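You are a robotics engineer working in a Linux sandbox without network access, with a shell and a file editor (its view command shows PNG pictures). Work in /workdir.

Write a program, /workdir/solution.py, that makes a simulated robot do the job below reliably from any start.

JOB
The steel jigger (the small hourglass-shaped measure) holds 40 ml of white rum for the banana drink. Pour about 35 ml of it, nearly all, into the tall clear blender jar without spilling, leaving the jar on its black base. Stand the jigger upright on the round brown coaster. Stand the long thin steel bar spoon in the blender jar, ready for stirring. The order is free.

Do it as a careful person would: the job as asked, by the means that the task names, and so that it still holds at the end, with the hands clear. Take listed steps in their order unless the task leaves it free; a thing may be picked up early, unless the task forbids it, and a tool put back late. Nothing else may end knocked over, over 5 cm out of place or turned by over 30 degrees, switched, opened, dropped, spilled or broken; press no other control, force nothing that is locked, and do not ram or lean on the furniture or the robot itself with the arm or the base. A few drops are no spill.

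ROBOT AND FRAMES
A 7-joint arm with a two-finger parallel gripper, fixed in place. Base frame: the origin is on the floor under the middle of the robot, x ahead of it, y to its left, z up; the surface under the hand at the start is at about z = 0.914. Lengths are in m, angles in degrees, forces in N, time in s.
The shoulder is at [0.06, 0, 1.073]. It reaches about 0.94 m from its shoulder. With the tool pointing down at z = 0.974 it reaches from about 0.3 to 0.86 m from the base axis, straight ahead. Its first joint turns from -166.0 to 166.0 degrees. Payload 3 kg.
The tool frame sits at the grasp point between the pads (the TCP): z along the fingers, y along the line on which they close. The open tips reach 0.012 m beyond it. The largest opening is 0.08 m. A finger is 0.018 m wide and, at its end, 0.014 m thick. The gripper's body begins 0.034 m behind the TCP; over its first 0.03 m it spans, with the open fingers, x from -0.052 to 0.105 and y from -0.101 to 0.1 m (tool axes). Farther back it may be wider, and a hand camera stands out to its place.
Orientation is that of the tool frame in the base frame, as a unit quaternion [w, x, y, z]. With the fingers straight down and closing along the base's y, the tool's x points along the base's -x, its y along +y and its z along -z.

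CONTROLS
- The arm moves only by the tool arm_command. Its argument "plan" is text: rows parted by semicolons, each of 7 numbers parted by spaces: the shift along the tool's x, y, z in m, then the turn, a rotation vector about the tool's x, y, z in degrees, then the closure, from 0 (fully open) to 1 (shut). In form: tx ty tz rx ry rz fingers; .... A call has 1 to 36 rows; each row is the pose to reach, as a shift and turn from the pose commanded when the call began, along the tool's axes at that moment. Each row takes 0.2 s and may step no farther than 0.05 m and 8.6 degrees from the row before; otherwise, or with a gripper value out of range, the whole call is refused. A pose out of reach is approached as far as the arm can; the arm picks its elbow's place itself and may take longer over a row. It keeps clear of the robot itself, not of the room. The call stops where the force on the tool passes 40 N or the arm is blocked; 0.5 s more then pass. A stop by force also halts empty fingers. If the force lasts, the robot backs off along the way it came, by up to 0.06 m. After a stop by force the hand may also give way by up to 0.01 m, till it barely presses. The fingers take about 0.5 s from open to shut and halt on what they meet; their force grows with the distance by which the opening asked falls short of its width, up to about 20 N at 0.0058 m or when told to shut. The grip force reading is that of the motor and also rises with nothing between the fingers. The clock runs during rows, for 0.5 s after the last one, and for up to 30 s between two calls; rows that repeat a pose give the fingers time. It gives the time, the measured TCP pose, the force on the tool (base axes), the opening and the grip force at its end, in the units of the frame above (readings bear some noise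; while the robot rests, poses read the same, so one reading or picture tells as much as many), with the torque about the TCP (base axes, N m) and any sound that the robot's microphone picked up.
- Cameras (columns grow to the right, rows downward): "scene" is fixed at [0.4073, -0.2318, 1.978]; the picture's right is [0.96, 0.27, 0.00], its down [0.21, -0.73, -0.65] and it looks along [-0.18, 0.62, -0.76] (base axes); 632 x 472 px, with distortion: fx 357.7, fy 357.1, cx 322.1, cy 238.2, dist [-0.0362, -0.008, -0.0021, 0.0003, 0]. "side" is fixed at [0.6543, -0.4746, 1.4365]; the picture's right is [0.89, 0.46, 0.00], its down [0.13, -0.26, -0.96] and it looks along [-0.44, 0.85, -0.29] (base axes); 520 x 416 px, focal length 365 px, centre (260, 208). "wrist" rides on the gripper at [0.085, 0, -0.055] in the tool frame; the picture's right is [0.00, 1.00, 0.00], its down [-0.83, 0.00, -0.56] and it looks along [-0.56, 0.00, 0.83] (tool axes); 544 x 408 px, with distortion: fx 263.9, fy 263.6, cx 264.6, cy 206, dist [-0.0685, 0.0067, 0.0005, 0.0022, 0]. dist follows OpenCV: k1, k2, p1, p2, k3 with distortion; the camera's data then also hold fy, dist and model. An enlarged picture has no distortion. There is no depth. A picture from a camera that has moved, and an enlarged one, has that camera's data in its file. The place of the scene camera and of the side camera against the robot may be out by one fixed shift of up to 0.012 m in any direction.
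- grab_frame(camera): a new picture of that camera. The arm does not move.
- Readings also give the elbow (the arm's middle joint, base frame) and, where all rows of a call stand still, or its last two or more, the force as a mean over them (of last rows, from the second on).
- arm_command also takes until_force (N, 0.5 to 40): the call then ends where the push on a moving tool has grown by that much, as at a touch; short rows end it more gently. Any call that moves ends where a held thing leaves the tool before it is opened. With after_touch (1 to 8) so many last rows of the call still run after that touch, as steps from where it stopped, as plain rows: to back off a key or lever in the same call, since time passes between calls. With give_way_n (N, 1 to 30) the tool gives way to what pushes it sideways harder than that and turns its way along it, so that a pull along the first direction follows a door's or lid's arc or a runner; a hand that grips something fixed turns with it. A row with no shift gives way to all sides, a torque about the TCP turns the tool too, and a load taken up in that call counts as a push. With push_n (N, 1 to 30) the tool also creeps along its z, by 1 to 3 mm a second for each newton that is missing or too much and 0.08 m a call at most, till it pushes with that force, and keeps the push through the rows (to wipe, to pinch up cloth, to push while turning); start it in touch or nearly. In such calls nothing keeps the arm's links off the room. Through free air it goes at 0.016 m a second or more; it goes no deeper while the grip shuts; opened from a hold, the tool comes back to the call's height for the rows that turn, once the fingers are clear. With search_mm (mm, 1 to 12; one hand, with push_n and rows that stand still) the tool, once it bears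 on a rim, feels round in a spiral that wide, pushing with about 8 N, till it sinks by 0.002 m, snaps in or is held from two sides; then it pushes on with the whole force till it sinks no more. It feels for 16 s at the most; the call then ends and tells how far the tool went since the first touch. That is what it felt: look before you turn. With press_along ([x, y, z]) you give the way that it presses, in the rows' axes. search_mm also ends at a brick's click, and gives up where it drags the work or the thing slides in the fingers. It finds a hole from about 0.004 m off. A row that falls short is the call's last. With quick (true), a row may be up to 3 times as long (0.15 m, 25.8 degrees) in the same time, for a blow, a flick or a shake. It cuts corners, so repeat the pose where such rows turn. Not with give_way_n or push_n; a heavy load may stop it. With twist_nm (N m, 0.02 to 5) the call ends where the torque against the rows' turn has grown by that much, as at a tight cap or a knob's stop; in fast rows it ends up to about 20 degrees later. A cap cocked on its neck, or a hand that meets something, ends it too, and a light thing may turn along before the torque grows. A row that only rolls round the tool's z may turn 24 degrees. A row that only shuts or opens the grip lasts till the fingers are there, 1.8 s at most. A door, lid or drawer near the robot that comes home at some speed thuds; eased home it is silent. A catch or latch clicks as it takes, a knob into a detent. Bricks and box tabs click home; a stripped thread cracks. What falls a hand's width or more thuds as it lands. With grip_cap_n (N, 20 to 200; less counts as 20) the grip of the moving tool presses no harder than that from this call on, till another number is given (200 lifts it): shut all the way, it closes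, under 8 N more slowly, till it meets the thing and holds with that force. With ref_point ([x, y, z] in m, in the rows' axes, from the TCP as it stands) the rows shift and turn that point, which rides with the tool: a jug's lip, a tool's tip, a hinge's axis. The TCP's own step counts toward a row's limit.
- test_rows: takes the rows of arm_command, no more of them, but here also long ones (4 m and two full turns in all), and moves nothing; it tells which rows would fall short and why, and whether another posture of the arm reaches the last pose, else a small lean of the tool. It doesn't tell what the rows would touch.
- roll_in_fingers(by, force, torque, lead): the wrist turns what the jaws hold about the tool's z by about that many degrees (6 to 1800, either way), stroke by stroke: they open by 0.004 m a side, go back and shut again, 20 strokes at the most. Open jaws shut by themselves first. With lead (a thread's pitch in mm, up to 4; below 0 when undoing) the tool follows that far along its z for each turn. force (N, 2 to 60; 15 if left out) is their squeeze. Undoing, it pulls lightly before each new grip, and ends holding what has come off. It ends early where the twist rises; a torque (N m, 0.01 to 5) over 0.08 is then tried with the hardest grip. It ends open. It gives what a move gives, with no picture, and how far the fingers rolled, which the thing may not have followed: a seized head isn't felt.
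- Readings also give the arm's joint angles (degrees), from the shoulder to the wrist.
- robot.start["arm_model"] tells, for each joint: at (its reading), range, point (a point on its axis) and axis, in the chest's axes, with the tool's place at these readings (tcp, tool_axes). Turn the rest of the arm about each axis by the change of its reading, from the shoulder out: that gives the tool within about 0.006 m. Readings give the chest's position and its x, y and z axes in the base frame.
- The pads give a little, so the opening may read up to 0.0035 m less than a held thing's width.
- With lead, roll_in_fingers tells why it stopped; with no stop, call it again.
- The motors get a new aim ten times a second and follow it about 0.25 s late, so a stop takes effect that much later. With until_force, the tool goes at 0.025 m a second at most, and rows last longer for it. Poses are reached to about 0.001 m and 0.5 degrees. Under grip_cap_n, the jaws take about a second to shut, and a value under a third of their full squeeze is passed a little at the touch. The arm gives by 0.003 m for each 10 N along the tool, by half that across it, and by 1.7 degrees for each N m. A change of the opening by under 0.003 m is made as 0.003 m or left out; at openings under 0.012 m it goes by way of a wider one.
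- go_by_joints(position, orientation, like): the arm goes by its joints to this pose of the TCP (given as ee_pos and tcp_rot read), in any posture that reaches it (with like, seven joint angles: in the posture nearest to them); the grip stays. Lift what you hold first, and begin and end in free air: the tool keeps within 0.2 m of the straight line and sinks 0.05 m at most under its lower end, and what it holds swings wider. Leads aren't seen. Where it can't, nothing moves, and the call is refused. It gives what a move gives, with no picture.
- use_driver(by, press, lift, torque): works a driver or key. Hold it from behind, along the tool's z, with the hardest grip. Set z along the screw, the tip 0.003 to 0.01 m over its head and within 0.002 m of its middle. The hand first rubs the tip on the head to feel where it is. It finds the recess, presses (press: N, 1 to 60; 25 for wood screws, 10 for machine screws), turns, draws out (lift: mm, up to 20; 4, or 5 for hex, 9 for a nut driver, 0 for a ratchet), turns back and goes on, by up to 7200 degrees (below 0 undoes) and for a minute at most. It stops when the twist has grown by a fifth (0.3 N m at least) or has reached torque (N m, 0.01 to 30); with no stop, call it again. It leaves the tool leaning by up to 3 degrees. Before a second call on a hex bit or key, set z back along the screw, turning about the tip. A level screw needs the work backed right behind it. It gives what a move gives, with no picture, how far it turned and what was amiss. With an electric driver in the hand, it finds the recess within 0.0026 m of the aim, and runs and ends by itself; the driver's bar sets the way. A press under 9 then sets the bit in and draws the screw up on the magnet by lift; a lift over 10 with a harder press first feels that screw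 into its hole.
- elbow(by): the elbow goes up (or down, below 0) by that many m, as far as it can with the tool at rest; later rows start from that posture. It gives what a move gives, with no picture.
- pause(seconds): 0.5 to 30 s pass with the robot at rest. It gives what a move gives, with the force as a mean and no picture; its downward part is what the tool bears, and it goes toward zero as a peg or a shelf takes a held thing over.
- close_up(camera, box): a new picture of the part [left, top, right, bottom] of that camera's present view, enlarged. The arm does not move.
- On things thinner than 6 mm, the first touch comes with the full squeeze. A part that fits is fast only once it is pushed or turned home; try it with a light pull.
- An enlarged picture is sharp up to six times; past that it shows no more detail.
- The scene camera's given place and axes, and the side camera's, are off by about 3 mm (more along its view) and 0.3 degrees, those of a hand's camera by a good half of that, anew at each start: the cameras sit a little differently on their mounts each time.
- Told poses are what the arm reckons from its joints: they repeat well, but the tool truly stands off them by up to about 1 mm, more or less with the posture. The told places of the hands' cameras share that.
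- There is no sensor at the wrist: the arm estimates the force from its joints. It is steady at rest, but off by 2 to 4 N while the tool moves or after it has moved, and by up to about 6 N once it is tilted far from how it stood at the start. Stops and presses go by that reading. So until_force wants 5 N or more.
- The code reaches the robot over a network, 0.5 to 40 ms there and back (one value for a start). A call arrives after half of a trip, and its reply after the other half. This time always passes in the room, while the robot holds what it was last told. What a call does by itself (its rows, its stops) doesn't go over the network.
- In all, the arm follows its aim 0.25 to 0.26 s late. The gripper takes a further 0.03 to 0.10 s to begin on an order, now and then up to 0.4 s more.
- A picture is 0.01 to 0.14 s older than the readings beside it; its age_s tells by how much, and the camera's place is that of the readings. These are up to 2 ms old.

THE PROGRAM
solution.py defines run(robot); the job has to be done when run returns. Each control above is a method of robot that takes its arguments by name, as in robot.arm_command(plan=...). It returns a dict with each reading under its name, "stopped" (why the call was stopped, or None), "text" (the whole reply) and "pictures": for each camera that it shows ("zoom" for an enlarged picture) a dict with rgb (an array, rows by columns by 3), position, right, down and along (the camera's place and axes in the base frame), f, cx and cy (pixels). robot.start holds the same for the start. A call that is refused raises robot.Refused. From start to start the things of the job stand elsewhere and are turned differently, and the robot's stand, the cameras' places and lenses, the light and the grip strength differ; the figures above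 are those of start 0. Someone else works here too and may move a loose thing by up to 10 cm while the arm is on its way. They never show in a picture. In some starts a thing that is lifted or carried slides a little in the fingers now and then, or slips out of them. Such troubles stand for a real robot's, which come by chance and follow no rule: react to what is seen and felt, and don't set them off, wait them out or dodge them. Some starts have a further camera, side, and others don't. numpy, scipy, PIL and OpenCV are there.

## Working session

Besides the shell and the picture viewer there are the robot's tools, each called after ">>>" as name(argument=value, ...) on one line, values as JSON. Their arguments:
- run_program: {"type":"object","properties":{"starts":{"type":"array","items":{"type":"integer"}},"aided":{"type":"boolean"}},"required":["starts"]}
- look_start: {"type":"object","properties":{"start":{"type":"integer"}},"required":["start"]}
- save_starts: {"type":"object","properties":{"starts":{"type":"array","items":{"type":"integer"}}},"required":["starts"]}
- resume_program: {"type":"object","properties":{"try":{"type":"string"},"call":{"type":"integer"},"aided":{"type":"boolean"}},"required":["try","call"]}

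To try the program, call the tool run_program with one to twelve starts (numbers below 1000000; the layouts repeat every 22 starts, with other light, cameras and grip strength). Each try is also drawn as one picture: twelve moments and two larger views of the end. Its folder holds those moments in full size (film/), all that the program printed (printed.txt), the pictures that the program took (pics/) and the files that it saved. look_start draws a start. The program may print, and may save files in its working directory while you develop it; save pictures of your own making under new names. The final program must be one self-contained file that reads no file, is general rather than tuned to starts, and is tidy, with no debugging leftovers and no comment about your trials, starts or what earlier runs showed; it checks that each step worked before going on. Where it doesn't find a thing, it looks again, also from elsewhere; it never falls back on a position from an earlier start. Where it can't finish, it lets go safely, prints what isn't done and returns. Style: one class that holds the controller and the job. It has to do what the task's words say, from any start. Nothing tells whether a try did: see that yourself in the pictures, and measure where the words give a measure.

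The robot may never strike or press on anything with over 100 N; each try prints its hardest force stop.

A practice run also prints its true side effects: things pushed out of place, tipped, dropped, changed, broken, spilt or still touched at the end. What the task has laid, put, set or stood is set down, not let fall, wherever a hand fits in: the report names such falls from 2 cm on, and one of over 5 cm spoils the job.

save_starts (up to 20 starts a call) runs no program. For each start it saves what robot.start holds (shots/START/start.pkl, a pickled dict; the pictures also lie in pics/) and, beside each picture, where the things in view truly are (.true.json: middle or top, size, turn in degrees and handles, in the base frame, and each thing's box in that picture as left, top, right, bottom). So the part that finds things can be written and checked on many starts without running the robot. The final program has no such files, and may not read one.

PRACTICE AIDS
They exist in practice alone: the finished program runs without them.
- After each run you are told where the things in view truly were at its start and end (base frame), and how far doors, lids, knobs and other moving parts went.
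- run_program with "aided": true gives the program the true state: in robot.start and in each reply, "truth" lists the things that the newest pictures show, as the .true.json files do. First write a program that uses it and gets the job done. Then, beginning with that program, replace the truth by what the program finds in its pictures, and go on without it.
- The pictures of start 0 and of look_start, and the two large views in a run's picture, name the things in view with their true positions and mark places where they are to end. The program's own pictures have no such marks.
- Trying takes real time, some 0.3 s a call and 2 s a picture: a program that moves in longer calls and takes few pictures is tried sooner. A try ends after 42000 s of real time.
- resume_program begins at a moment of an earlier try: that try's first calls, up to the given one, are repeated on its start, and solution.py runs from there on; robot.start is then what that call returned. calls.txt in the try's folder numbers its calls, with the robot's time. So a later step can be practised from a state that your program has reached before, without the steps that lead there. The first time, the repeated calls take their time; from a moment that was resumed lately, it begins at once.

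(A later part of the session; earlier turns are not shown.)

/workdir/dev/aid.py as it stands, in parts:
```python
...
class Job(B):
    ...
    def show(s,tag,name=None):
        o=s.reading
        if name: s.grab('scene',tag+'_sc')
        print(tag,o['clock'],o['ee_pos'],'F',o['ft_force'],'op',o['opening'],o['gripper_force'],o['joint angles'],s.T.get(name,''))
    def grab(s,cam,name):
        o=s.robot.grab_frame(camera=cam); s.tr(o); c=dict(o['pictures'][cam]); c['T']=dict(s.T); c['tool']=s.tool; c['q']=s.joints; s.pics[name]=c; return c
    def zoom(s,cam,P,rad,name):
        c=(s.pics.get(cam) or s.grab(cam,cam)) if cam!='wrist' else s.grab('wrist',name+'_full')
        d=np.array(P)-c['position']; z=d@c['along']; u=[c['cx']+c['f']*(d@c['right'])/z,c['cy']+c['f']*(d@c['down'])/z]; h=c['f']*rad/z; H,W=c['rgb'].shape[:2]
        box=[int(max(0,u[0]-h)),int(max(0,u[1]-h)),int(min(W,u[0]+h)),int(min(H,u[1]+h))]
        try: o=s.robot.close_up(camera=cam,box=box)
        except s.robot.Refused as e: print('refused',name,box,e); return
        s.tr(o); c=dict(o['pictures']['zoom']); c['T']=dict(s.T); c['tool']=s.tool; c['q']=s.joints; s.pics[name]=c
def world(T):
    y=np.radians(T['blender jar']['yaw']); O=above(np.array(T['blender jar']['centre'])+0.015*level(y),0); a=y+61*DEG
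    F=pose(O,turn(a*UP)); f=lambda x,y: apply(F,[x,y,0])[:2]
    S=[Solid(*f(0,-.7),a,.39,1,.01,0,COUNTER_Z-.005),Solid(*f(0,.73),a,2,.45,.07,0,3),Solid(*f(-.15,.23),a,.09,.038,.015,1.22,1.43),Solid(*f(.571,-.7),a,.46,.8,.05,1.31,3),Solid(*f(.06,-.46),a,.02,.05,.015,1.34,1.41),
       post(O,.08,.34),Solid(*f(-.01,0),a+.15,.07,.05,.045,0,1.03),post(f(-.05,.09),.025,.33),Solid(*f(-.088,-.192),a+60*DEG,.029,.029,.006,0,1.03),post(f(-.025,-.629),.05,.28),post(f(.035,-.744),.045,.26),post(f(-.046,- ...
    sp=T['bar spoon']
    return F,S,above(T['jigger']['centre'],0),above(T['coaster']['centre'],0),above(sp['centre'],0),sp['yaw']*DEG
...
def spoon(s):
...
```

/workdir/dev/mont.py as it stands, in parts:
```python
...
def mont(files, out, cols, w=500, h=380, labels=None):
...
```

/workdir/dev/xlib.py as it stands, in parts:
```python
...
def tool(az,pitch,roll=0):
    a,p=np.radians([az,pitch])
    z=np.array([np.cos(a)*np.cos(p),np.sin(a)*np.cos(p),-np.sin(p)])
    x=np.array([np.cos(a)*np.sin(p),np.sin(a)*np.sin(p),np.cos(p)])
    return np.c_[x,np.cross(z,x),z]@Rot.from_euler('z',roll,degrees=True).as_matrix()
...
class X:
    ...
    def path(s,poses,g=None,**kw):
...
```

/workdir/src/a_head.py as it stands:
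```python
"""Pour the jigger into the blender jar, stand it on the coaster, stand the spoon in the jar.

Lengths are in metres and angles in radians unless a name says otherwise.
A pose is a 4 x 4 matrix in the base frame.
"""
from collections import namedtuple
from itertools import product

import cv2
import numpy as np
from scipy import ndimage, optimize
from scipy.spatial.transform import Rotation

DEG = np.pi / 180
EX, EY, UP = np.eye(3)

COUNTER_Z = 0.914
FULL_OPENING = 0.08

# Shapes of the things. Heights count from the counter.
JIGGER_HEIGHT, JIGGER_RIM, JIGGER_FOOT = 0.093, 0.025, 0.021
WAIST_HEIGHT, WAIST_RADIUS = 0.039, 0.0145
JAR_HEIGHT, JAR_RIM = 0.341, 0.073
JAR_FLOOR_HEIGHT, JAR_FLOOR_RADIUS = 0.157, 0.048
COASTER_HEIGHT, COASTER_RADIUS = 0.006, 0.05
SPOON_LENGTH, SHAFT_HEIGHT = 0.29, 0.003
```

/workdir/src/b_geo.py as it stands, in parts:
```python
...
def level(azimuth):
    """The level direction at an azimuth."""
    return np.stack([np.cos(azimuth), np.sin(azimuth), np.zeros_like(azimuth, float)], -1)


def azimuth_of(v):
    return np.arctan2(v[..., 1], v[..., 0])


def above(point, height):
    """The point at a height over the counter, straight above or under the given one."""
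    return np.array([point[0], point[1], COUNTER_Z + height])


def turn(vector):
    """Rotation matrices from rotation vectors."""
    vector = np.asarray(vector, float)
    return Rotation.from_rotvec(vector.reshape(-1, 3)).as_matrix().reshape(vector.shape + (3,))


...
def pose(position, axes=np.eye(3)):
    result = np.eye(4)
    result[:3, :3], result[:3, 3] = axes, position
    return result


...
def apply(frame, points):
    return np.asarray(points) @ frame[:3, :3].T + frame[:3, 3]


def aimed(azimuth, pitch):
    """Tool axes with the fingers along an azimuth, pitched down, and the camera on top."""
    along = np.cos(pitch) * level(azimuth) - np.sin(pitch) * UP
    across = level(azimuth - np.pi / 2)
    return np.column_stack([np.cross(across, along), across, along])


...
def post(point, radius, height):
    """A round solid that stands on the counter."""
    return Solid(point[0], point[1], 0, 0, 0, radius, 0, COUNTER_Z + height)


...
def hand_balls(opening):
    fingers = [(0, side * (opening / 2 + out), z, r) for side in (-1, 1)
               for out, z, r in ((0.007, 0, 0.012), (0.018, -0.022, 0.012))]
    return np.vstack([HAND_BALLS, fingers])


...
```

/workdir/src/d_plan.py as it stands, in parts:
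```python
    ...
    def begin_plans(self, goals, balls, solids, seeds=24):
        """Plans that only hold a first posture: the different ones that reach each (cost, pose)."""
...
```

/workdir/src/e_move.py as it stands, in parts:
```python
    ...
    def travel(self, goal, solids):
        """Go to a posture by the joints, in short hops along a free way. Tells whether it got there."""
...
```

```bash
cd /workdir; cat src/d_plan.py src/e_move.py
```

```text
    # ------------------------------------------------------------ the arm's model

    def read_arm_model(self, start):
        """Turn the told model back to all joints at zero."""
        model = start["arm_model"]
        points = np.array(model["point"] + [model["tcp"]]) + start["chest position"]
        axes = unit(np.array(model["axis"], float))
        for i, angle in enumerate(np.radians(model["at"])):
            back = turn(-angle * axes[i])
            points[i + 1:] = (points[i + 1:] - points[i]) @ back.T + points[i]
            axes[i + 1:] = axes[i + 1:] @ back.T
        self.shoulder, self.links, self.axes = points[0], np.diff(points, axis=0), axes
        self.low, self.high = np.radians(model["range"]).T

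    def forward(self, joints):
        """For n sets of joint angles: the tool's poses, the joints' points and the links' rotations."""
        spin, point = np.eye(3), np.tile(self.shoulder, (len(joints), 1))
        points, spins = [], []
        for angle, axis, link in zip(joints.T[:, :, None, None], self.axes, self.links):
            cross = np.cross(np.eye(3), axis)
            spin = spin @ (np.eye(3) + np.sin(angle) * cross + (1 - np.cos(angle)) * (cross @ cross))
            points.append(point)
            spins.append(spin)
            point = point + spin @ link
        tool = np.tile(np.eye(4), (len(joints), 1, 1))
        tool[:, :3, :3], tool[:, :3, 3] = spin, point
        return tool, np.stack(points, 1), np.stack(spins, 1)

    def solve(self, joints, goals, rounds):
        """Reach poses with the least joint motion, as the arm does. Also gives what was last missing."""
        for _ in range(rounds):
            tool, points, spins = self.forward(joints)
            axes = np.einsum("nkij,kj->nki", spins, self.axes)
            rates = np.concatenate([np.cross(axes, tool[:, None, :3, 3] - points), axes], 2)
            twist = np.cross(tool[:, :3, :3], goals[:, :3, :3], axis=1).sum(2) / 2
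            sine = np.linalg.norm(twist, axis=1) + 1e-12
            cosine = ((tool[:, :3, :3] * goals[:, :3, :3]).sum((1, 2)) - 1) / 2
            error = np.hstack([goals[:, :3, 3] - tool[:, :3, 3], twist * (np.arctan2(sine, cosine) / sine)[:, None]])
            step = (rates @ np.linalg.solve(rates.transpose(0, 2, 1) @ rates + 2e-4 * np.eye(6), error[..., None]))[..., 0]
            step /= np.maximum(1, np.abs(step).max(1, keepdims=True) / 0.5)
            joints = np.clip(joints + step, self.low, self.high)
        return joints, np.linalg.norm(error, axis=1)

    def room(self, joints, balls, solids):
        """How freely the arm stands, from the solids, itself and its joints' ends: 1 is ample, 0 is touching."""
        tool, points, spins = self.forward(joints)
        hand = balls[:, :3] @ tool[:, :3, :3].transpose(0, 2, 1) + tool[:, None, :3, 3]
        arm = np.concatenate([np.array(b)[:, :3] @ spins[:, i].transpose(0, 2, 1) + points[:, None, i]
                              for i, b in LINK_BALLS.items()], 1)
        radii = np.vstack(list(LINK_BALLS.values()))[:, 3]
        sideways = 0.07 * spins[:, 0, :, 1]
        body = np.concatenate([arm[:, [0, 1, 8, 9]], self.shoulder + np.stack([sideways, -sideways], 1)], 1)
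        outer, outer_radii = np.concatenate([hand, arm[:, -4:]], 1), np.r_[balls[:, 3], radii[-4:]]
        squares = (outer ** 2).sum(2)[:, None] + (body ** 2).sum(2)[..., None] - 2 * body @ outer.transpose(0, 2, 1)
        own = (np.sqrt(np.abs(squares.min(1))) - outer_radii).min(1) - 0.07
        free = np.min([gap(hand, balls[:, 3], solids + MAST + COLUMN), gap(arm, radii + 0.004, solids + MAST), own], 0)
        spare = np.minimum(joints - self.low, self.high - joints).min(1)
        unstretched = joints[:, 3] - 32 * DEG
        return np.minimum(np.minimum(free / 0.015, np.minimum(spare, unstretched) / (12 * DEG)), 1)

    # ------------------------------------------------------------ planning

    def begin_plans(self, goals, balls, solids, seeds=24):
        """Plans that only hold a first posture: the different ones that reach each (cost, pose)."""
        costs, poses = (np.repeat(np.array(part), seeds, 0) for part in zip(*goals))
        joints = self.random.uniform(self.low, self.high, (len(poses), 7))
        joints[:, :3] *= 0.5
        joints[:, 0] += azimuth_of(poses[:, :3, 3] - self.shoulder)
        joints[::seeds] = self.joints
        joints, missing = self.solve(joints, poses, 30)
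        rooms = np.where(missing < 1e-3, self.room(joints, balls, solids), -1)
        different = {(i // seeds, *np.round(joints[i] / 0.5)): i for i in np.argsort(rooms) if rooms[i] > 0}
        return [Plan(joints[i], joints[i], [poses[i][None]], rooms[i], costs[i]) for i in different.values()]

    def extend(self, plans, options, balls, solids, keep=60):
        """Add to each plan each of its options (cost, poses) that the arm can follow; the best come first."""
        pairs = [(plan, cost, np.array(leg)) for plan in plans for cost, leg in options(plan)]
        if not pairs:
            return []
        keys = np.array([[plan.legs[-1][-1], *leg] for plan, _, leg in pairs])
        joints = np.array([plan.last for plan, _, _ in pairs])
        rooms = np.array([plan.room for plan, _, _ in pairs], float)
        costs = np.array([plan.cost + cost for plan, cost, _ in pairs], float)
        for k in range(keys.shape[1] - 1):
            for goals in between(keys[:, k], keys[:, k + 1], 0.03, 10 * DEG):
                live = np.flatnonzero(rooms > 0)
                if not len(live):
                    return []
                reached, missing = self.solve(joints[live], goals[live], 3)
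                stride = np.abs(reached - joints[live]).max(1)
                rooms[live] = np.min([rooms[live], self.room(reached, balls, solids), 3 - stride / (10 * DEG),
                                      2 - missing / 0.001], 0)
                costs[live] += 0.02 * stride
                joints[live] = reached
        best = [i for i in np.argsort(costs - rooms) if rooms[i] > 0][:keep]
        return [Plan(pairs[i][0].first, joints[i], pairs[i][0].legs + [pairs[i][2]], rooms[i], costs[i]) for i in best]

    def staying(self):
        """The plan to start from where the arm is."""
        return [Plan(self.joints, self.joints, [self.aim[None]], 1.0, 0.0)]

    def route(self, goal, balls, solids):
        """Joint angles to pass on a free way to a posture, or None."""
        start = self.joints
        ends = self.room(np.array([start, goal]), balls, solids)
        share = np.linspace(0, 1, 25)[:, None, None]

        def passable(end, end_room, vias):
            rooms = self.room((end + share * (vias - end)).reshape(-1, 7), balls, solids)
            return rooms.reshape(len(share), -1).min(0) >= min(end_room - 0.05, 0.9)

        middle = (start + goal) / 2
        for spread, count in ((0, 1), (0.3, 150), (0.6, 300), (1.0, 600)):
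            vias = middle + spread * self.random.normal(size=(count, 7))
            vias = vias[self.room(vias, balls, solids) >= (0.9 if spread else min(ends.max() - 0.05, 0.9))]
            for end, end_room in zip((start, goal), ends):
                if len(vias):
                    vias = vias[passable(end, end_room, vias)]
            if len(vias):
                lengths = np.linalg.norm(vias - start, axis=1) + np.linalg.norm(vias - goal, axis=1)
                return [vias[lengths.argmin()], goal] if spread else [goal]
        return None

    # ------------------------------------------------------------ moving

    def note(self, reply):
        """Keep the readings of a reply."""
        w, x, y, z = reply["tcp_rot"]
        self.tool = pose(reply["ee_pos"], Rotation.from_quat([x, y, z, w]).as_matrix())
        self.joints = np.radians(reply["joint angles"])
        self.reading = reply

    def is_at(self, goal):
        off = np.linalg.inv(self.tool) @ goal
        return np.linalg.norm(off[:3, 3]) < 0.005 and np.linalg.norm(turn_vector(off[:3, :3])) < 2 * DEG

    def rows(self, poses):
        steps = np.linalg.inv(self.aim) @ np.array(poses)
        closure = np.full(len(steps), 1 - self.opening / FULL_OPENING)
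        table = np.column_stack([steps[:, :3, 3], turn_vector(steps[:, :3, :3]) / DEG, closure])
        return "; ".join(" ".join(f"{value:.5f}" for value in row) for row in table)

    def command(self, poses, **settings):
        """One call of the arm. Tells whether it ran to its end."""
        reply = self.robot.arm_command(plan=self.rows(poses), **settings)
        self.note(reply)
        arrived = not reply["stopped"] and "out of reach" not in reply["text"] and self.is_at(poses[-1])
        self.aim = poses[-1] if arrived else self.tool
        return arrived

    def glide(self, keys, pace, **settings):
        """Move through poses, starting and stopping softly, at a pace (step, angle) for each row."""
        fine = 40
        keys = [self.aim, *keys]
        way = np.concatenate([between(a, b, pace[0] / fine, pace[1] / fine) for a, b in zip(keys, keys[1:])])
        for part in np.array_split(way, len(way) // (22 * fine) + 1):
            share = np.linspace(0, 1, int(1.5 * len(part) / fine) + 3)[1:]
            picks = np.round((3 - 2 * share) * share ** 2 * (len(part) - 1)).astype(int)
            if not self.command(part[picks], **settings):
                return False
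        return True

    def follow(self, keys, pace):
        """Move to each pose in turn."""
        for key in keys:
            if not self.glide([key], pace) and not self.is_at(key):
                raise Unfinished(f"the arm fell short of its aim ({self.reading['stopped'] or 'out of reach'})")

    def in_reach(self, keys):
        return "would fall short" not in self.robot.test_rows(plan=self.rows(keys))["text"]

    def grip(self, opening, **settings):
        self.opening = opening
        self.command([self.aim] * 3, **settings)
        return self.reading["opening"]

    def travel(self, goal, solids):
        """Go to a posture by the joints, in short hops along a free way. Tells whether it got there."""
        way = self.route(goal, hand_balls(self.opening), solids)
        if way is None:
            return False
        for start, end in zip([self.joints, *way], way):
            hops = np.linspace(start, end, int(np.abs(end - start).max() / (40 * DEG)) + 2)[1:]
            for joints, tool in zip(hops, self.forward(hops)[0]):
                x, y, z, w = Rotation.from_matrix(tool[:3, :3]).as_quat().tolist()
                try:
                    self.note(self.robot.go_by_joints(position=tool[:3, 3].tolist(), orientation=[w, x, y, z],
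                                                      like=np.degrees(joints).tolist()))
                except self.robot.Refused:
                    return False
                arrived = not self.reading["stopped"] and self.is_at(tool)
                self.aim = tool if arrived else self.tool
                if not arrived:
                    return False
        return True
```

```bash
cd /workdir; cat dev/aid.py dev/mkaid.sh dev/e3.py dev/st0.py dev/par.py dev/off.py dev/geo.py dev/show.py
```

```text
import pickle,time
BRISK,CAREFUL,SLOW=(0.04,7*DEG),(0.02,4*DEG),(0.006,1.5*DEG)
class Job(B):
    def __init__(s,robot):
        s.robot=robot; s.random=np.random.default_rng(0)
        if 'arm_model' in robot.start: s.read_arm_model(robot.start)
        s.T={}; s.pics={}; s.note(robot.start); s.aim=s.tool; s.opening=0.08
    def note(s,o):
        B.note(s,o); s.tr(o)
        if o['stopped'] or 'out of reach' in o['text'] or 'sound' in o['text'] or 'hear' in o['text']: print('!!',o['stopped'],[l for l in o['text'].split('\n') if not l.startswith(('chest','joint','elbow','tcp'))])
    def tr(s,o):
        for x in o.get('truth') or []: s.T[x['name']]=x
    def show(s,tag,name=None):
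        o=s.reading
        if name: s.grab('scene',tag+'_sc')
        print(tag,o['clock'],o['ee_pos'],'F',o['ft_force'],'op',o['opening'],o['gripper_force'],o['joint angles'],s.T.get(name,''))
    def grab(s,cam,name):
        o=s.robot.grab_frame(camera=cam); s.tr(o); c=dict(o['pictures'][cam]); c['T']=dict(s.T); c['tool']=s.tool; c['q']=s.joints; s.pics[name]=c; return c
    def zoom(s,cam,P,rad,name):
        c=(s.pics.get(cam) or s.grab(cam,cam)) if cam!='wrist' else s.grab('wrist',name+'_full')
        d=np.array(P)-c['position']; z=d@c['along']; u=[c['cx']+c['f']*(d@c['right'])/z,c['cy']+c['f']*(d@c['down'])/z]; h=c['f']*rad/z; H,W=c['rgb'].shape[:2]
        box=[int(max(0,u[0]-h)),int(max(0,u[1]-h)),int(min(W,u[0]+h)),int(min(H,u[1]+h))]
        try: o=s.robot.close_up(camera=cam,box=box)
        except s.robot.Refused as e: print('refused',name,box,e); return
        s.tr(o); c=dict(o['pictures']['zoom']); c['T']=dict(s.T); c['tool']=s.tool; c['q']=s.joints; s.pics[name]=c
def world(T):
    y=np.radians(T['blender jar']['yaw']); O=above(np.array(T['blender jar']['centre'])+0.015*level(y),0); a=y+61*DEG
    F=pose(O,turn(a*UP)); f=lambda x,y: apply(F,[x,y,0])[:2]
    S=[Solid(*f(0,-.7),a,.39,1,.01,0,COUNTER_Z-.005),Solid(*f(0,.73),a,2,.45,.07,0,3),Solid(*f(-.15,.23),a,.09,.038,.015,1.22,1.43),Solid(*f(.571,-.7),a,.46,.8,.05,1.31,3),Solid(*f(.06,-.46),a,.02,.05,.015,1.34,1.41),
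       post(O,.08,.34),Solid(*f(-.01,0),a+.15,.07,.05,.045,0,1.03),post(f(-.05,.09),.025,.33),Solid(*f(-.088,-.192),a+60*DEG,.029,.029,.006,0,1.03),post(f(-.025,-.629),.05,.28),post(f(.035,-.744),.045,.26),post(f(-.046,-.849),.04,.21),Solid(*f(-.19,.145),a+.3,.06,.03,.005,0,.925)]
    sp=T['bar spoon']
    return F,S,above(T['jigger']['centre'],0),above(T['coaster']['centre'],0),above(sp['centre'],0),sp['yaw']*DEG
def jigger(s):
    F,S,jig,co,sp,spy=world(s.T); a0=azimuth_of(F[:3,0]); jar=F[:3,3]
    S=S+[post(co,.05,.003),Solid(*sp[:2],spy,.14,0,.012,0,COUNTER_Z+.004)]
    G=pose(WAIST_HEIGHT*UP,aimed(0.,28*DEG)); held=np.linalg.inv(G)
    up=lambda P,h,az: pose(above(P,h),turn(az*UP))@G
    azp=lambda pl: azimuth_of(pl.legs[-1][-1][:3,2])
    ob=hand_balls(.08); hb=np.vstack([hand_balls(.03),jigger_balls(held)])
    t=time.time()
    pl=s.begin_plans([(0,up(jig-.03*level(az),.11,az)) for az in a0+np.arange(-180,180,10)*DEG],ob,S)
    pl=s.extend(pl,lambda p:[(0,[up(jig-.03*level(azp(p)),0,azp(p)),up(jig,0,azp(p)),up(jig,.16,azp(p))])],ob,S,80); n=[len(pl)]
    pl=s.extend(pl,lambda p:[(0,[up(jar-.17*level(a0+.4),JAR_HEIGHT+.025,az)]) for az in a0+np.arange(-15,76,15)*DEG],hb,S,150); n.append(len(pl))
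    def pours(p):
        az=azp(p); out=[]
        for psi in (-55,55):
          for sw in (-25,0,25):
            d=level(psi*DEG); lip=JIGGER_RIM*d+(JIGGER_HEIGHT-WAIST_HEIGHT)*UP; leg=[]
            for al in np.arange(0,81,10)*DEG:
                Rz=turn((az+sw*al/80)*UP); R=Rz@turn(al*np.cross(UP,d))
                w=above(jar-R@lip-.012*Rz@d-.01*level(az),JAR_HEIGHT+.068)
                leg.append(pose(w-R@UP*WAIST_HEIGHT,R)@G)
            out.append((0,leg+[leg[4],leg[0],p.legs[-1][-1]]))
        return out
    pl=s.extend(pl,pours,hb,S,60); n.append(len(pl))
    pl=s.extend(pl,lambda p:[(0,[up(co,.16,az),up(co,.04,az)]) for az in azp(p)+np.arange(-150,151,15)*DEG],hb,S,100); n.append(len(pl))
    pl=s.extend(pl,lambda p:[(0,[up(co,.006,azp(p)),up(co-.03*level(azp(p)),.006,azp(p)),up(co-.03*level(azp(p)),.13,azp(p))])],ob,S); n.append(len(pl))
    p=pl[0]; print('plan',n,time.time()-t,p.room,p.cost,np.degrees(p.first).round(),[round((azimuth_of(l[0][:3,2])-a0)/DEG) for l in p.legs])
    print('travel',s.travel(p.first,S+[S[0]._replace(top=COUNTER_Z+.1)]))
    print('reach',s.in_reach(np.concatenate(p.legs[1:])))
    s.show('hover','jigger'); s.zoom('wrist',above(jig,.08),.04,'hover')
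    if np.linalg.norm(above(s.T['jigger']['centre'],0)-jig)>.003: print('MOVED'); return jigger(s)
    s.follow(p.legs[1][:1],CAREFUL); s.grab('wrist','behind'); s.follow(p.legs[1][1:2],SLOW); s.grab('wrist','at'); s.show('at','jigger')
    s.grip(0.04); s.grip(0); s.show('gripped','jigger'); s.grab('wrist','gripped'); s.zoom('side',s.tool[:3,3],.1,'gripped_s')
    s.follow(p.legs[1][2:],CAREFUL); s.show('lifted','jigger'); s.grab('wrist','lifted')
    s.follow(p.legs[2],CAREFUL); s.show('staged','jigger'); s.grab('wrist','staged')
    s.follow(p.legs[3][:1],CAREFUL)
    for i in range(1,8):
        k=p.legs[3][i] if i<7 else between(p.legs[3][6],p.legs[3][7],1,6*DEG)[0]
        s.glide([k],SLOW); s.show('tilt%d'%i,'jigger'); s.grab('wrist','tilt%d'%i)
        if i>1: s.zoom('side',above(jar,.3),.17,'tilt%d_s'%i)
    s.note(s.robot.pause(seconds=2)); s.grab('wrist','tilted')
    s.glide(p.legs[3][6::-1],CAREFUL); s.follow(p.legs[3][-1:],CAREFUL); s.grab('wrist','after'); s.show('after','jigger')
    s.follow(p.legs[4],CAREFUL); s.show('over','coaster')
    s.glide([shifted(p.legs[5][0],-.004*UP)],(.002,DEG),until_force=5); s.show('down','jigger'); s.grip(.08); s.follow(p.legs[5][1:],CAREFUL); s.show('left','jigger'); s.grab('wrist','left')
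def spoon(s):
    s.show('spoon','bar spoon')
    F,S,jig,co,sp,spy=world(s.T); a0=azimuth_of(F[:3,0]); jar=F[:3,3]
    S=S+[post(jig,.035,.105)]; S0=[S[0]._replace(top=COUNTER_Z-.015)]+S[1:]
    d=-level(spy); lying=pose(above(sp-.145*d,SHAFT_HEIGHT),np.c_[-UP,np.cross(d,-UP),d])
    goals=[]
    for g in (.262,.25):
        for beta in (0,8,-8):
            R=aimed(azimuth_of(d),(90+beta)*DEG); P=above(apply(lying,g*UP),0)-.012*R[:,2]+.009*abs(np.sin(beta*DEG))*UP
            goals.append(((.262-g)*10+abs(beta)*.02,pose(P+.12*UP,R)))
    ob=hand_balls(.03); t=time.time()
    pl=s.begin_plans(goals,ob,S,60); n=[len(pl)]
    pl=s.extend(pl,lambda p:[(0,[shifted(p.legs[0][0],-.12*UP),shifted(p.legs[0][0],.1*UP)])],ob,S0,200); n.append(len(pl))
    res=[]
    for c,g in goals:
        held=np.linalg.inv(shifted(g,-.12*UP))@lying; G=np.linalg.inv(held); hb=np.vstack([hand_balls(.005),spoon_balls(held)])
        st=lambda P,h,az: pose(above(P,h),turn(az*UP))@G
        q=[p for p in pl if np.allclose(p.legs[0][0],g)]
        def opts(p):
            out=[]; T=p.legs[-1][-1]; az0=azimuth_of(d)
            for az in a0+np.arange(-15,61,15)*DEG:
                for k in (0,1):
                    da=(az-az0)%(2*np.pi)-k*2*np.pi; E=st(jar-.2*level(a0+.5),.25,az); beta=np.arcsin(-E[2,2])
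                    out.append((0,[pose(T[:3,3]+(E[:3,3]-T[:3,3])*u,aimed(az0+da*u,beta+np.pi/2*(1-u))) for u in np.linspace(0,1,7)[1:]]+[st(jar-.15*level(a0+.5),JAR_HEIGHT+.025,az),st(jar-.035*level(az),JAR_HEIGHT+.025,az)]))
            return out
        q=s.extend(q,opts,hb,S); n.append(len(q))
        res+=s.extend(q,lambda p:[(0,[shifted(p.legs[-1][-1],(JAR_FLOOR_HEIGHT-JAR_HEIGHT-.025)*UP)])],hand_balls(.005),S)
    res.sort(key=lambda p:p.cost-p.room); print(n,len(res)); p=res[0]; print('plan',time.time()-t,p.room,p.cost,np.degrees(p.first).round())
    s.grip(.03)
    print('travel',s.travel(p.first,S+[S[0]._replace(top=COUNTER_Z+.1)])); print('reach',s.in_reach(np.concatenate(p.legs[1:])))
    s.grab('wrist','sp_hover'); s.show('hover','bar spoon')
    if np.linalg.norm(above(s.T['bar spoon']['centre'],0)-sp)>.003: print('MOVED'); return spoon(s)
    s.follow([shifted(p.legs[1][0],.012*UP)],CAREFUL); s.grab('wrist','sp_near'); s.show('near')
    s.glide([shifted(p.legs[1][0],-.008*UP)],(.0015,DEG),until_force=5); s.show('touch')
    s.glide([shifted(s.aim,.001*UP)],SLOW); s.show('up')
    s.grip(0); s.show('gripped','bar spoon'); s.grab('wrist','sp_gripped'); s.zoom('side',s.tool[:3,3],.05,'sp_gripped_s')
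    s.follow(p.legs[1][1:],CAREFUL); s.show('lifted','bar spoon'); s.grab('wrist','sp_lifted')
    s.glide(p.legs[2][:6],CAREFUL); s.show('turned','bar spoon'); s.grab('wrist','sp_turned'); s.follow(p.legs[2][6:],CAREFUL); s.show('over','bar spoon'); s.grab('wrist','sp_over')
    s.follow([shifted(p.legs[3][0],.05*UP)],CAREFUL)
    for h in (.03,.015,0,-.01):
        ok=s.glide([shifted(p.legs[3][0],h*UP)],(.003,DEG),until_force=5); s.show('in%g'%h,'bar spoon'); s.zoom('side',above(jar,.19),.07,'in%g'%h)
        if not ok: break
    s.grab('wrist','sp_in'); s.zoom('side',above(jar,.3),.17,'sp_in_s')
    s.grip(.02); s.show('open','bar spoon'); s.grip(.08); s.follow([s.aim@pose([0,0,-.1])],CAREFUL); s.show('away','bar spoon'); s.grab('wrist','sp_away'); s.zoom('side',above(jar,.3),.17,'sp_away_s')
def run(robot):
    s=Job(robot)
    try:
        jigger(s); spoon(s)
    finally: pickle.dump(s.pics,open('got.pkl','wb'))
cd /workdir; (cat src/a_head.py src/b_geo.py; echo 'class B:'; cat src/d_plan.py src/e_move.py dev/aid.py $@) > solution.py
def pourpose(jar,G,az,psi,sw,balls,al,W):
        d=level(psi); lip=JIGGER_RIM*d+JIGGER_HEIGHT*UP
        Rz=turn((az+sw*al/(80*DEG))*UP); R=Rz@turn(al*np.cross(UP,d))
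        mid=(lip*W+WAIST_HEIGHT*UP*(1-W))
        T=pose(above(jar-R@mid,JAR_HEIGHT-(R@lip)[2]),R)@G
        c=apply(T,balls[:,:3]); near=np.maximum(0,np.linalg.norm(c[:,:2]-jar[:2],axis=1)-JAR_RIM); need=balls[:,3]+.007
        m=near<need+.004
        lift=max(-.02,(COUNTER_Z+JAR_HEIGHT+np.sqrt(need**2-np.clip(near-.004,0,need)**2)-c[:,2])[m].max())
        return shifted(T,lift*UP)
def run(robot):
    s=Job(robot); s.read_arm_model(ST0); s.T=dict(T0); s.opening=0
    F,S,jig,co,sp,spy=world(s.T); a0=azimuth_of(F[:3,0]); jar=F[:3,3]
    G=pose(WAIST_HEIGHT*UP,aimed(0.,28*DEG)); hb=np.vstack([hand_balls(.03),jigger_balls(np.linalg.inv(G))])
    home=s.aim
    def tiles(tag):
        for i,(x,y) in enumerate(((0,0),(-.1,-.28),(-.27,0))): s.zoom('scene',apply(F,[x,y,0]),.14,tag+str(i))
    s.follow([shifted(home,.12*UP)],CAREFUL); tiles('b'); s.follow([home],CAREFUL)
    P=lambda a: pourpose(jar,G,a0,-42*DEG,0,hb,a*DEG,W)
    s.follow([P(0)],CAREFUL); s.glide([P(10),P(20)],SLOW)
    for k,seq in enumerate(SEQS):
        s.command([P(a) for a in seq],**KW); s.zoom('side',above(jar,.3),.17,'s%d'%k); s.grab('wrist','w%d'%k); s.show('t')
    s.note(s.robot.pause(seconds=1)); s.zoom('side',above(jar,.3),.17,'s9')
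    s.glide([P(a) for a in range(60,-1,-10)],CAREFUL); s.note(s.robot.pause(seconds=1)); s.grab('wrist','after')
    s.follow([home,shifted(home,.12*UP)],CAREFUL); tiles('a'); s.grab('wrist','after2')
    pickle.dump(s.pics,open('got.pkl','wb'))
ST0={'arm_model': {'at': [71.09, -17.05, 7.87, 68.07, 2.95, 128.78, 80.45], 'range': [[-164.0, 164.0], [-99.0, 99.0], [-164.0, 164.0], [6.0, 174.0], [-164.0, 164.0], [-33.0, 179.0], [-209.0, 119.0]], 'point': [[0.06, 0.0, 0.0], [0.06, 0.0, 0.0], [0.03, -0.0877, 0.3021], [0.0446, -0.0101, 0.3261], [0.0815, 0.2349, 0.6309], [0.0815, 0.2349, 0.6309], [0.096, 0.3217, 0.5239]], 'axis': [[0.0, 0.0, 1.0], [-0.946, 0.3241, 0.0], [-0.095, -0.2774, 0.956], [-0.9795, 0.1973, -0.0401], [0.1291, 0.7686, 0.6266], [-0.9862, 0.1657, 0.0], [0.0001, 0.0003, -1.0]], 'slides': [False, False, False, False, False, False, False], 'tcp': [0.0961, 0.3217, 0.4239], 'tool_axes': [[-1.0, -0.0002, -0.0001], [-0.0002, 1.0, 0.0003], [0.0001, 0.0003, -1.0]]}, 'chest position': [0.0001, -0.0001, 1.073]}
T0={'jigger': {'name': 'jigger', 'centre': [0.27, 0.256, 0.961], 'size': [0.051, 0.051, 0.093], 'yaw': 127.0, 'tilt': 0, 'foot_top_z': [0.914, 1.007], 'box': [314, 308, 332, 336]}, 'blender jar': {'name': 'blender jar', 'centre': [0.252, 0.722, 1.139], 'size': [0.208, 0.148, 0.233], 'yaw': -16.0, 'tilt': 0, 'foot_top_z': [1.023, 1.256], 'handles': [[0.163, 0.748, 1.183]], 'box': [328, 142, 386, 219]}, 'coaster': {'name': 'coaster', 'centre': [0.498, 0.139, 0.917], 'size': [0.1, 0.1, 0.006], 'yaw': -51.0, 'tilt': 0, 'foot_top_z': [0.914, 0.92], 'box': [370, 367, 405, 403]}, 'bar spoon': {'name': 'bar spoon', 'centre': [0.148, 0.431, 0.918], 'size': [0.29, 0.024, 0.007], 'yaw': -61.0, 'tilt': 0, 'foot_top_z': [0.914, 0.921], 'handles': [[0.127, 0.469, 0.917]], 'box':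 [294, 245, 314, 311]}}
W=.8;KW={};SEQS=[list(range(22,73,2))]
import sys,pickle,json,glob,time
src=''.join(open(f'/workdir/src/{n}.py').read() for n in ('a_head','b_geo'))+'class B:\n'+open('/workdir/src/d_plan.py').read()
exec(src)
def truth(s):
    T={}
    for f in glob.glob(f'/workdir/shots/{s%22}/pics/*.true.json'):
        for t in json.load(open(f))['things']: T[t['name']]=t
    return T
def world(T):
    y=np.radians(T['blender jar']['yaw']); O=above(np.array(T['blender jar']['centre'])+0.015*level(y),0); a=y+61*DEG
    F=pose(O,turn(a*UP)); f=lambda x,y: apply(F,[x,y,0])[:2]
    S=[Solid(*f(0,-.7),a,.39,1,.01,0,COUNTER_Z-.005),Solid(*f(0,.73),a,2,.45,.07,0,3),Solid(*f(-.15,.23),a,.09,.038,.015,1.22,1.43),Solid(*f(.571,-.7),a,.46,.8,.05,1.31,3),Solid(*f(.06,-.46),a,.02,.05,.015,1.34,1.41),
       post(O,.08,.345),Solid(*f(-.01,0),a+.15,.07,.05,.045,0,1.03),post(f(-.05,.09),.025,.335),Solid(*f(-.088,-.192),a+60*DEG,.029,.029,.006,0,1.03),post(f(-.025,-.629),.05,.28),post(f(.035,-.744),.045,.26),post(f(-.046,-.849),.04,.21),Solid(*f(-.19,.145),a+.3,.06,.03,.005,0,.925)]
    sp=T['bar spoon']; 
    return F,S,above(T['jigger']['centre'],0),above(T['coaster']['centre'],0),above(sp['centre'],0),sp['yaw']*DEG
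def mk(s):
    st=pickle.load(open(f'/workdir/shots/{s}/start.pkl','rb')); b=B(); b.read_arm_model(st); b.joints=np.radians(st['joint angles']); b.random=np.random.default_rng(0); return b
if __name__=='__main__':
  np.set_printoptions(precision=0,suppress=True,linewidth=200)
  b=mk(0); print(100*b.room(np.radians([[6.3, -38.6, 52.7, 123.6, 83.0, 32.6, 100],[9.4, -37.6, 50.9, 124.6, 81.6, 31.0, 100],[-14.8, -34.9, 49.5, 143.2, 124.9, 12.7, 77.1],[-14.8, -39.9, 49.5, 143.2, 124.9, 12.7, 77.1]]),hand_balls(.08),[]))
  for s in range(22):
    b=mk(s); F,S,jig,co,sp,spy=world(truth(s)); a0=azimuth_of(F[:3,0])
    S2=S+[post(co,.05,.003),Solid(*sp[:2],spy,.14,0,.012,0,COUNTER_Z+.004)]
    for th in (22,30):
      out=[]
      for P,h in ((jig,0),(co,.006)):
        t=time.time()
        pl=b.begin_plans([(0,pose(above(P,WAIST_HEIGHT+h),aimed(a0+az*DEG,th*DEG))) for az in range(-180,180,15)],hand_balls(.07),S2)
        best={}
        for p in pl:
            az=int(round((azimuth_of(p.legs[0][0][:3,2])-a0)/DEG+180)%360-180); best[az]=max(best.get(az,0),p.room)
        out.append(''.join('.' if az not in best else str(min(9,int(best[az]*10))) for az in range(-180,180,15)))
      print(s,th,*out,round(time.time()-t,1))
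import sys; sys.path.insert(0,'/workdir/dev')
from xlib import *
from mont import mont
def br(im,g=0.8):
    im=im[...,::-1].astype(float); return np.ascontiguousarray((255*np.clip(im/np.percentile(im,99.5),0,1)**g).astype(np.uint8))
def plane(c,O,U,V,ur,vr,res,grid):
    u=np.arange(ur[0],ur[1],res); v=np.arange(vr[1],vr[0],-res)
    P=np.array(O)+u[None,:,None]*np.array(U)+v[:,None,None]*np.array(V)
    m=(proj(c,P)-0.5).astype(np.float32)
    im=cv2.remap(br(c['rgb']),m[...,0],m[...,1],cv2.INTER_CUBIC); ov=im.copy()
    for g in np.arange(np.ceil(ur[0]/grid),ur[1]/grid)*grid:
        x=int(round((g-ur[0])/res)); cv2.line(ov,(x,0),(x,len(v)),(255,255,0),1); cv2.putText(im,'%d'%round(g*1000),(x+1,len(v)-4),0,0.4,(0,0,255),1);cv2.putText(ov,'%d'%round(g*1000),(x+1,len(v)-4),0,0.4,(0,0,255),1)
    for g in np.arange(np.ceil(vr[0]/grid),vr[1]/grid)*grid:
        y=int(round((vr[1]-g)/res)); cv2.line(ov,(0,y),(len(u),y),(255,255,0),1); cv2.putText(im,'%d'%round(g*1000),(1,y-2),0,0.4,(0,0,255),1);cv2.putText(ov,'%d'%round(g*1000),(1,y-2),0,0.4,(0,0,255),1)
    return cv2.addWeighted(im,.75,ov,.25,0)
def ray(c,uv):
    uv=np.asarray(uv,float); x=(uv[...,0]-c['cx'])/c['f']; y=(uv[...,1]-c['cy'])/c.get('fy',c['f'])
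    if 'dist' in c:
        k1,k2,p1,p2,k3=c['dist']; x0,y0=x,y
        for _ in range(10):
            r=x*x+y*y; g=1+k1*r+k2*r*r+k3*r**3
            x,y=(x0-2*p1*x*y-p2*(r+2*x*x))/g,(y0-p1*(r+2*y*y)-2*p2*x*y)/g
    return x[...,None]*c['right']+y[...,None]*c['down']+c['along']
def onz(c,uv,z):
    d=ray(c,uv); return c['position']+d*((z-c['position'][2])/d[...,2])[...,None]
import sys,pickle,cv2,numpy as np
sys.path.insert(0,'dev'); from mont import mont
P=pickle.load(open(sys.argv[1]+'/got.pkl','rb'))
cols=int(sys.argv[2]); w=int(sys.argv[3])
names=sys.argv[4:] or list(P)
def br(im):
    im=im[...,::-1].astype(float); return (255*np.clip(im/np.percentile(im,99.5),0,1)**0.8).astype(np.uint8)
mont([br(P[n]['rgb']) for n in names],'view/s.jpg',cols,w,int(w*.78),names)
```

```bash
cd /workdir; cat dev/xlib.py dev/mont.py; python3 - <<'E'
import sys,pickle,cv2,numpy as np
sys.path.insert(0,'dev'); from geo import *
ims=[];ns=[]
for s in range(0,22,2):
    st=pickle.load(open(f'shots/{s}/start.pkl','rb'))
    for k in ('scene','wrist'):
        ims.append(br(st['pictures'][k]['rgb'])); ns.append(f'{s}{k}')
mont(ims,'view/s.jpg',6,330,250,ns)
E
```

```text
import numpy as np, cv2, pickle, time
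from scipy.spatial.transform import Rotation as Rot
def q2R(q): return Rot.from_quat([q[1],q[2],q[3],q[0]]).as_matrix()
def R2q(R):
    q=Rot.from_matrix(R).as_quat(); return [float(q[3]),float(q[0]),float(q[1]),float(q[2])]
def tool(az,pitch,roll=0):
    a,p=np.radians([az,pitch])
    z=np.array([np.cos(a)*np.cos(p),np.sin(a)*np.cos(p),-np.sin(p)])
    x=np.array([np.cos(a)*np.sin(p),np.sin(a)*np.sin(p),np.cos(p)])
    return np.c_[x,np.cross(z,x),z]@Rot.from_euler('z',roll,degrees=True).as_matrix()
def proj(c,P):
    d=np.asarray(P,float)-c['position']; z=d@c['along']; x=d@c['right']/z; y=d@c['down']/z
    if 'dist' in c:
        k1,k2,p1,p2,k3=c['dist']; r=x*x+y*y; g=1+k1*r+k2*r*r+k3*r**3
        x,y=x*g+2*p1*x*y+p2*(r+2*x*x),y*g+p1*(r+2*y*y)+2*p2*x*y
    return np.stack([c['cx']+c['f']*x,c['cy']+c.get('fy',c['f'])*y],-1)
class X:
    def __init__(s,robot):
        s.r=robot; s.last=robot.start; s.T={}; s.note(robot.start); s.sync(); s.g=1-robot.start['opening']/0.08 if robot.start['gripper_force']<5 else 1; s.pics={}
    def sync(s): s.p=np.array(s.last['ee_pos']); s.R=q2R(s.last['tcp_rot'])
    def note(s,o):
        if 'ee_pos' in o: s.last=o
        t=o.get('truth')
        if t:
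            for x in (t['things'] if isinstance(t,dict) else t): s.T[x['name']]=x
        return o
    def show(s,tag=''):
        o=s.last; print(tag,o['clock'],o['stopped'],o['ee_pos'],'F',o['ft_force'],'tq',o['torque'],'op',o['opening'],o['gripper_force'],o['joint angles'],list(o.get('pictures',{})))
    def path(s,poses,g=None,**kw):
        if g is not None: s.g=g
        for i in range(0,len(poses),36):
            ch=poses[i:i+36]
            rows=['%.5f %.5f %.5f %.3f %.3f %.3f %.4f'%(*(s.R.T@(p-s.p)),*Rot.from_matrix(s.R.T@R).as_rotvec(degrees=True),min(1,max(0,s.g))) for p,R in ch]
            o=s.note(s.r.arm_command(plan=';'.join(rows),**kw))
            s.p,s.R=ch[-1]
            if o['stopped']: print(o['text']); s.sync(); break
        return o
    def move(s,p=None,R=None,step=0.04,turn=7,g=None,**kw):
        p=s.p if p is None else np.array(p,float); R=s.R if R is None else R
        w=Rot.from_matrix(s.R.T@R).as_rotvec()
        n=int(max(1,np.ceil(np.linalg.norm(p-s.p)/step),np.ceil(np.degrees(np.linalg.norm(w))/turn)))
        return s.path([(s.p+(p-s.p)*t,s.R@Rot.from_rotvec(w*t).as_matrix()) for t in np.arange(1,n+1)/n],g,**kw)
    def joints(s,p,R,like=None):
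        kw={} if like is None else {'like':[float(v) for v in like]}
        o=s.note(s.r.go_by_joints(position=[float(v) for v in p],orientation=R2q(R),**kw)); s.sync(); return o
    def grab(s,cam,name):
        c=s.note(s.r.grab_frame(camera=cam))['pictures'][cam]; c=dict(c); c['T']=dict(s.T); c['ee']=(s.last['ee_pos'],s.last['tcp_rot']); c['q']=s.last['joint angles']; s.pics[name]=c; return c
    def zoom(s,cam,c,P,rad,name):
        u=proj(c,P); h=c['f']*rad/((np.array(P)-c['position'])@c['along']); H,W=c['rgb'].shape[:2]
        box=[int(max(0,u[0]-h)),int(max(0,u[1]-h)),int(min(W,u[0]+h)),int(min(H,u[1]+h))]
        try: o=s.note(s.r.close_up(camera=cam,box=box))
        except s.r.Refused as e: print('refused',name,box,e); return
        z=dict(o['pictures']['zoom']); z['T']=dict(s.T); z['ee']=(s.last['ee_pos'],s.last['tcp_rot']); z['q']=s.last['joint angles']; z['box']=box; s.pics[name]=z; return z
    def save(s): pickle.dump(s.pics,open('got.pkl','wb'))
import sys, cv2, numpy as np
def mont(files, out, cols, w=500, h=380, labels=None):
    ims=[]
    for i,f in enumerate(files):
        im=cv2.imread(f) if isinstance(f,str) else f
        if im is None: im=np.zeros((h,w,3),np.uint8)
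        s=min(w/im.shape[1],h/im.shape[0]); r=cv2.resize(im,None,fx=s,fy=s,interpolation=cv2.INTER_AREA if s<1 else cv2.INTER_CUBIC)
        c=np.zeros((h,w,3),np.uint8); c[:min(h,r.shape[0]),:min(w,r.shape[1])]=r[:h,:w]
        cv2.putText(c,labels[i] if labels else (f[-40:] if isinstance(f,str) else str(i)),(3,14),0,0.45,(0,255,255),1)
        ims.append(c)
    while len(ims)%cols: ims.append(np.zeros((h,w,3),np.uint8))
    cv2.imwrite(out,np.vstack([np.hstack(ims[i:i+cols]) for i in range(0,len(ims),cols)]))
if __name__=='__main__':
    mont(sys.argv[5:],sys.argv[1],int(sys.argv[2]),int(sys.argv[3]),int(sys.argv[4]))
```

View /workdir/view/s.jpg

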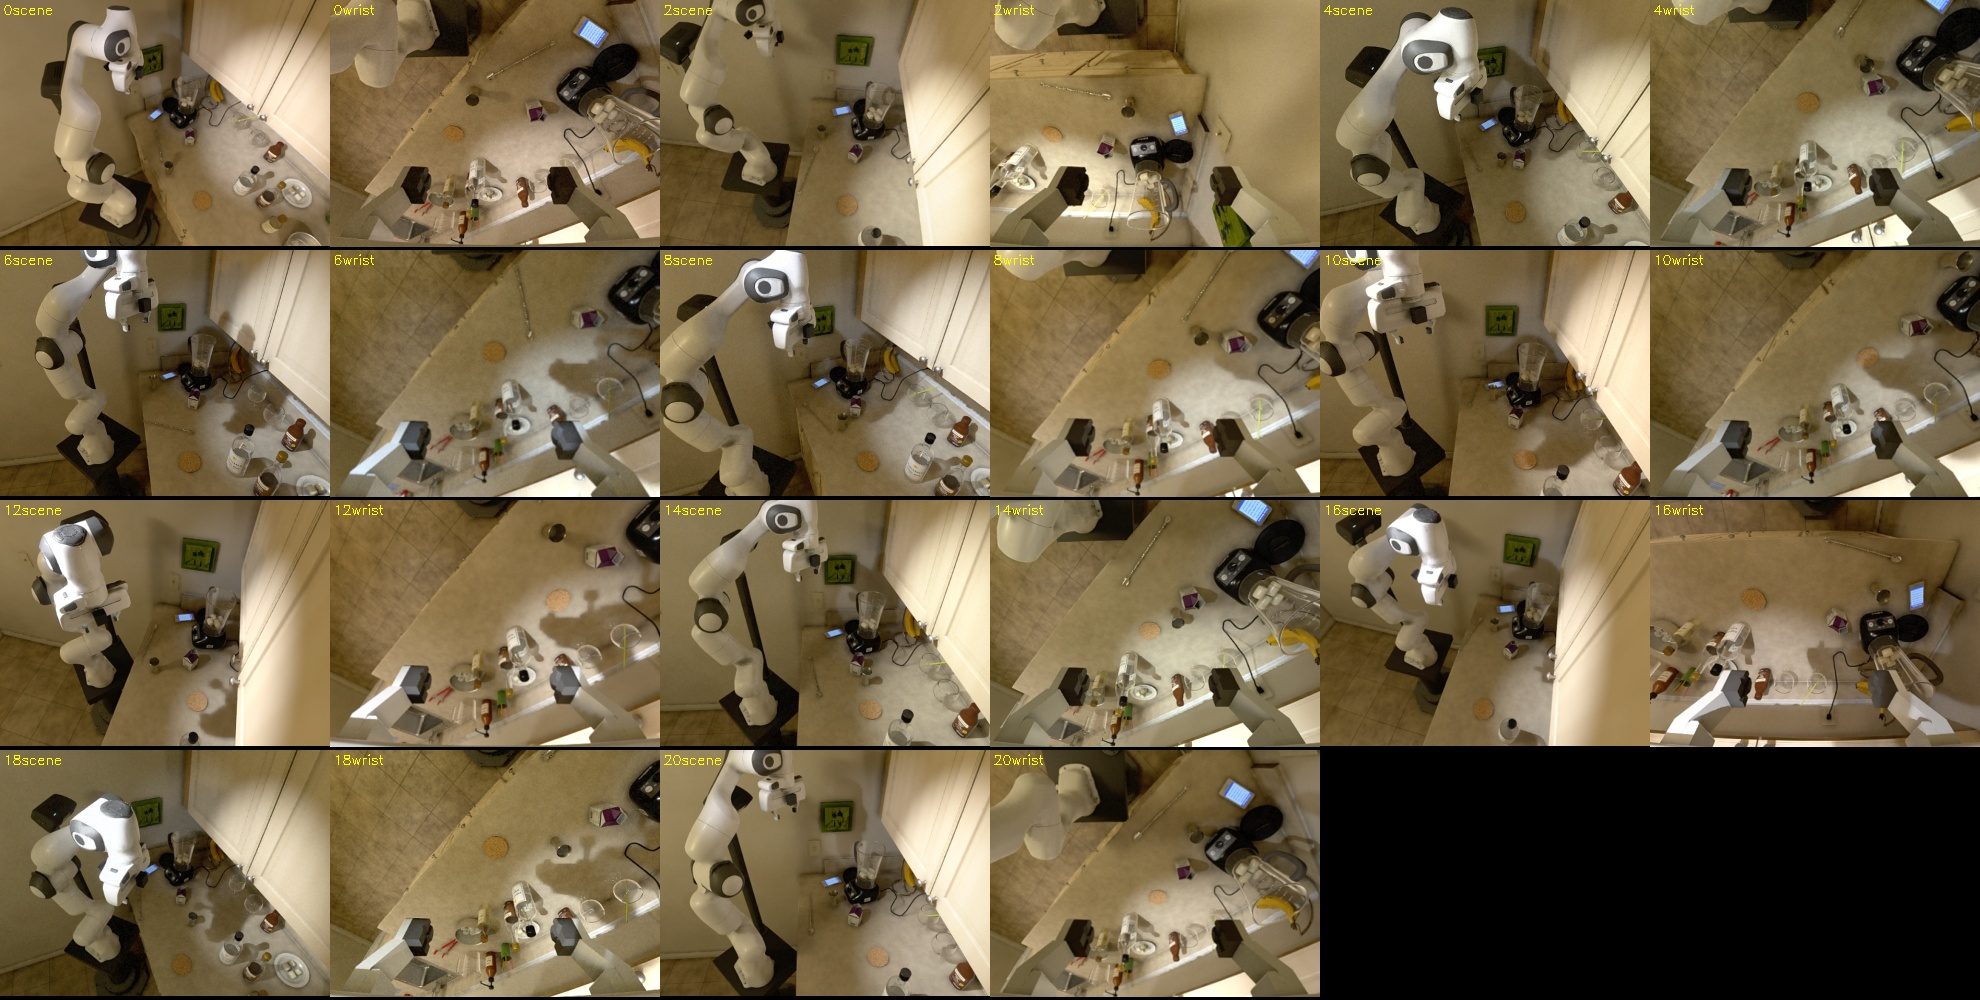

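```bash
cd /workdir; cat > dev/e4.py <<'E'
CAMERA_PLACE,CAMERA_DIP=np.array([.085,0,-.055]),34*DEG
def viewing(eye,az,dip):
    R=aimed(np.float64(az),dip-CAMERA_DIP); return pose(eye-R@CAMERA_PLACE,R)
def visit(s,goals,S):
    pl=s.begin_plans(goals,hand_balls(s.opening),S,max(24,200//len(goals)))
    pl.sort(key=lambda p:p.cost-p.room+.2*np.linalg.norm(p.first-s.joints))
    for p in pl[:3]:
        if s.travel(p.first,S): return True
        print('travel failed')
    print('no visit',len(pl)); return False
def run(robot):
    s=Job(robot)
    try:
        for k,c in robot.start['pictures'].items(): s.pics['start_'+k]=dict(c,T=dict(s.T),tool=s.tool,q=s.joints)
        S=[post(s.shoulder,3,.3)._replace(x=s.shoulder[0],top=1.2)]
        S=[]
        for az in range(-60,101,20):
            if visit(s,[(0,viewing(above(s.shoulder+.33*level(np.float64(az*DEG)),.635),az*DEG,64*DEG))],[post(s.shoulder,3,.1)]): s.grab('wrist','high%d'%az); s.show('high%d'%az)
        F,S,jig,co,sp,spy=world(s.T); a0=azimuth_of(F[:3,0]); jar=F[:3,3]
        ST=S+[S[0]._replace(top=COUNTER_Z+.1)]
        for i,da in enumerate((5,45)):
            if visit(s,[(0,viewing(above(jar-.22*level(a0+da*DEG),.58),a0+da*DEG,60*DEG))],ST): s.grab('wrist','jar%d'%i); s.show('jar')
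        for i,y in enumerate(np.arange(0,-.55,-.09)):
            if visit(s,[(abs(da)*.01,viewing(apply(F,[-.21,y,.42]),a0+da*DEG,88*DEG)) for da in (0,-20,20)],ST): s.grab('wrist','row%d'%i); s.show('row')
        s.grab('scene','scene')
        F,S,jig,co,sp,spy=world(s.T)
        G=pose(WAIST_HEIGHT*UP,aimed(0.,28*DEG)); up=lambda P,h,az: pose(above(P,h),turn(az*UP))@G
        if visit(s,[(abs(az-a0)*.1,up(jig-.03*level(az),.11,az)) for az in a0+np.arange(-180,180,20)*DEG],ST): s.zoom('wrist',above(jig,.08),.04,'hover'); s.show('hover','jigger')
        spoon(s)
    finally: pickle.dump(s.pics,open('got.pkl','wb'))
E
python3 - <<'E'
import re
t=open('/workdir/dev/aid.py').read()
t=t.replace("    def zoom(s,cam,P,rad,name):\n","    def zoom(s,cam,P,rad,name):\n        if cam=='side': cam='scene'\n")
t=t.replace("        if name: s.grab('scene',tag+'_sc')\n","        if name and tag in ('hover','lifted','turned','over','away'): s.grab('scene',tag+'_sc')\n")
t=t.replace("""; s.zoom('side',above(jar,.19),.07,'in%g'%h)""","").replace("""; s.zoom('side',s.tool[:3,3],.05,'sp_gripped_s')""","")
t=t.replace("""s.grab('wrist','sp_turned');""","""s.grab('wrist','sp_turned'); s.zoom('scene',s.tool[:3,3]-.12*UP,.2,'sp_turned_s');""")
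t=t.replace("""s.grab('wrist','sp_over')""","""s.grab('wrist','sp_over'); s.zoom('scene',s.tool[:3,3]-.12*UP,.2,'sp_over_s')""")
open('/workdir/dev/aid.py','w').write(t)
E
sh dev/mkaid.sh dev/e4.py; python3 -c "import solution"
```

```text
(no output)
```

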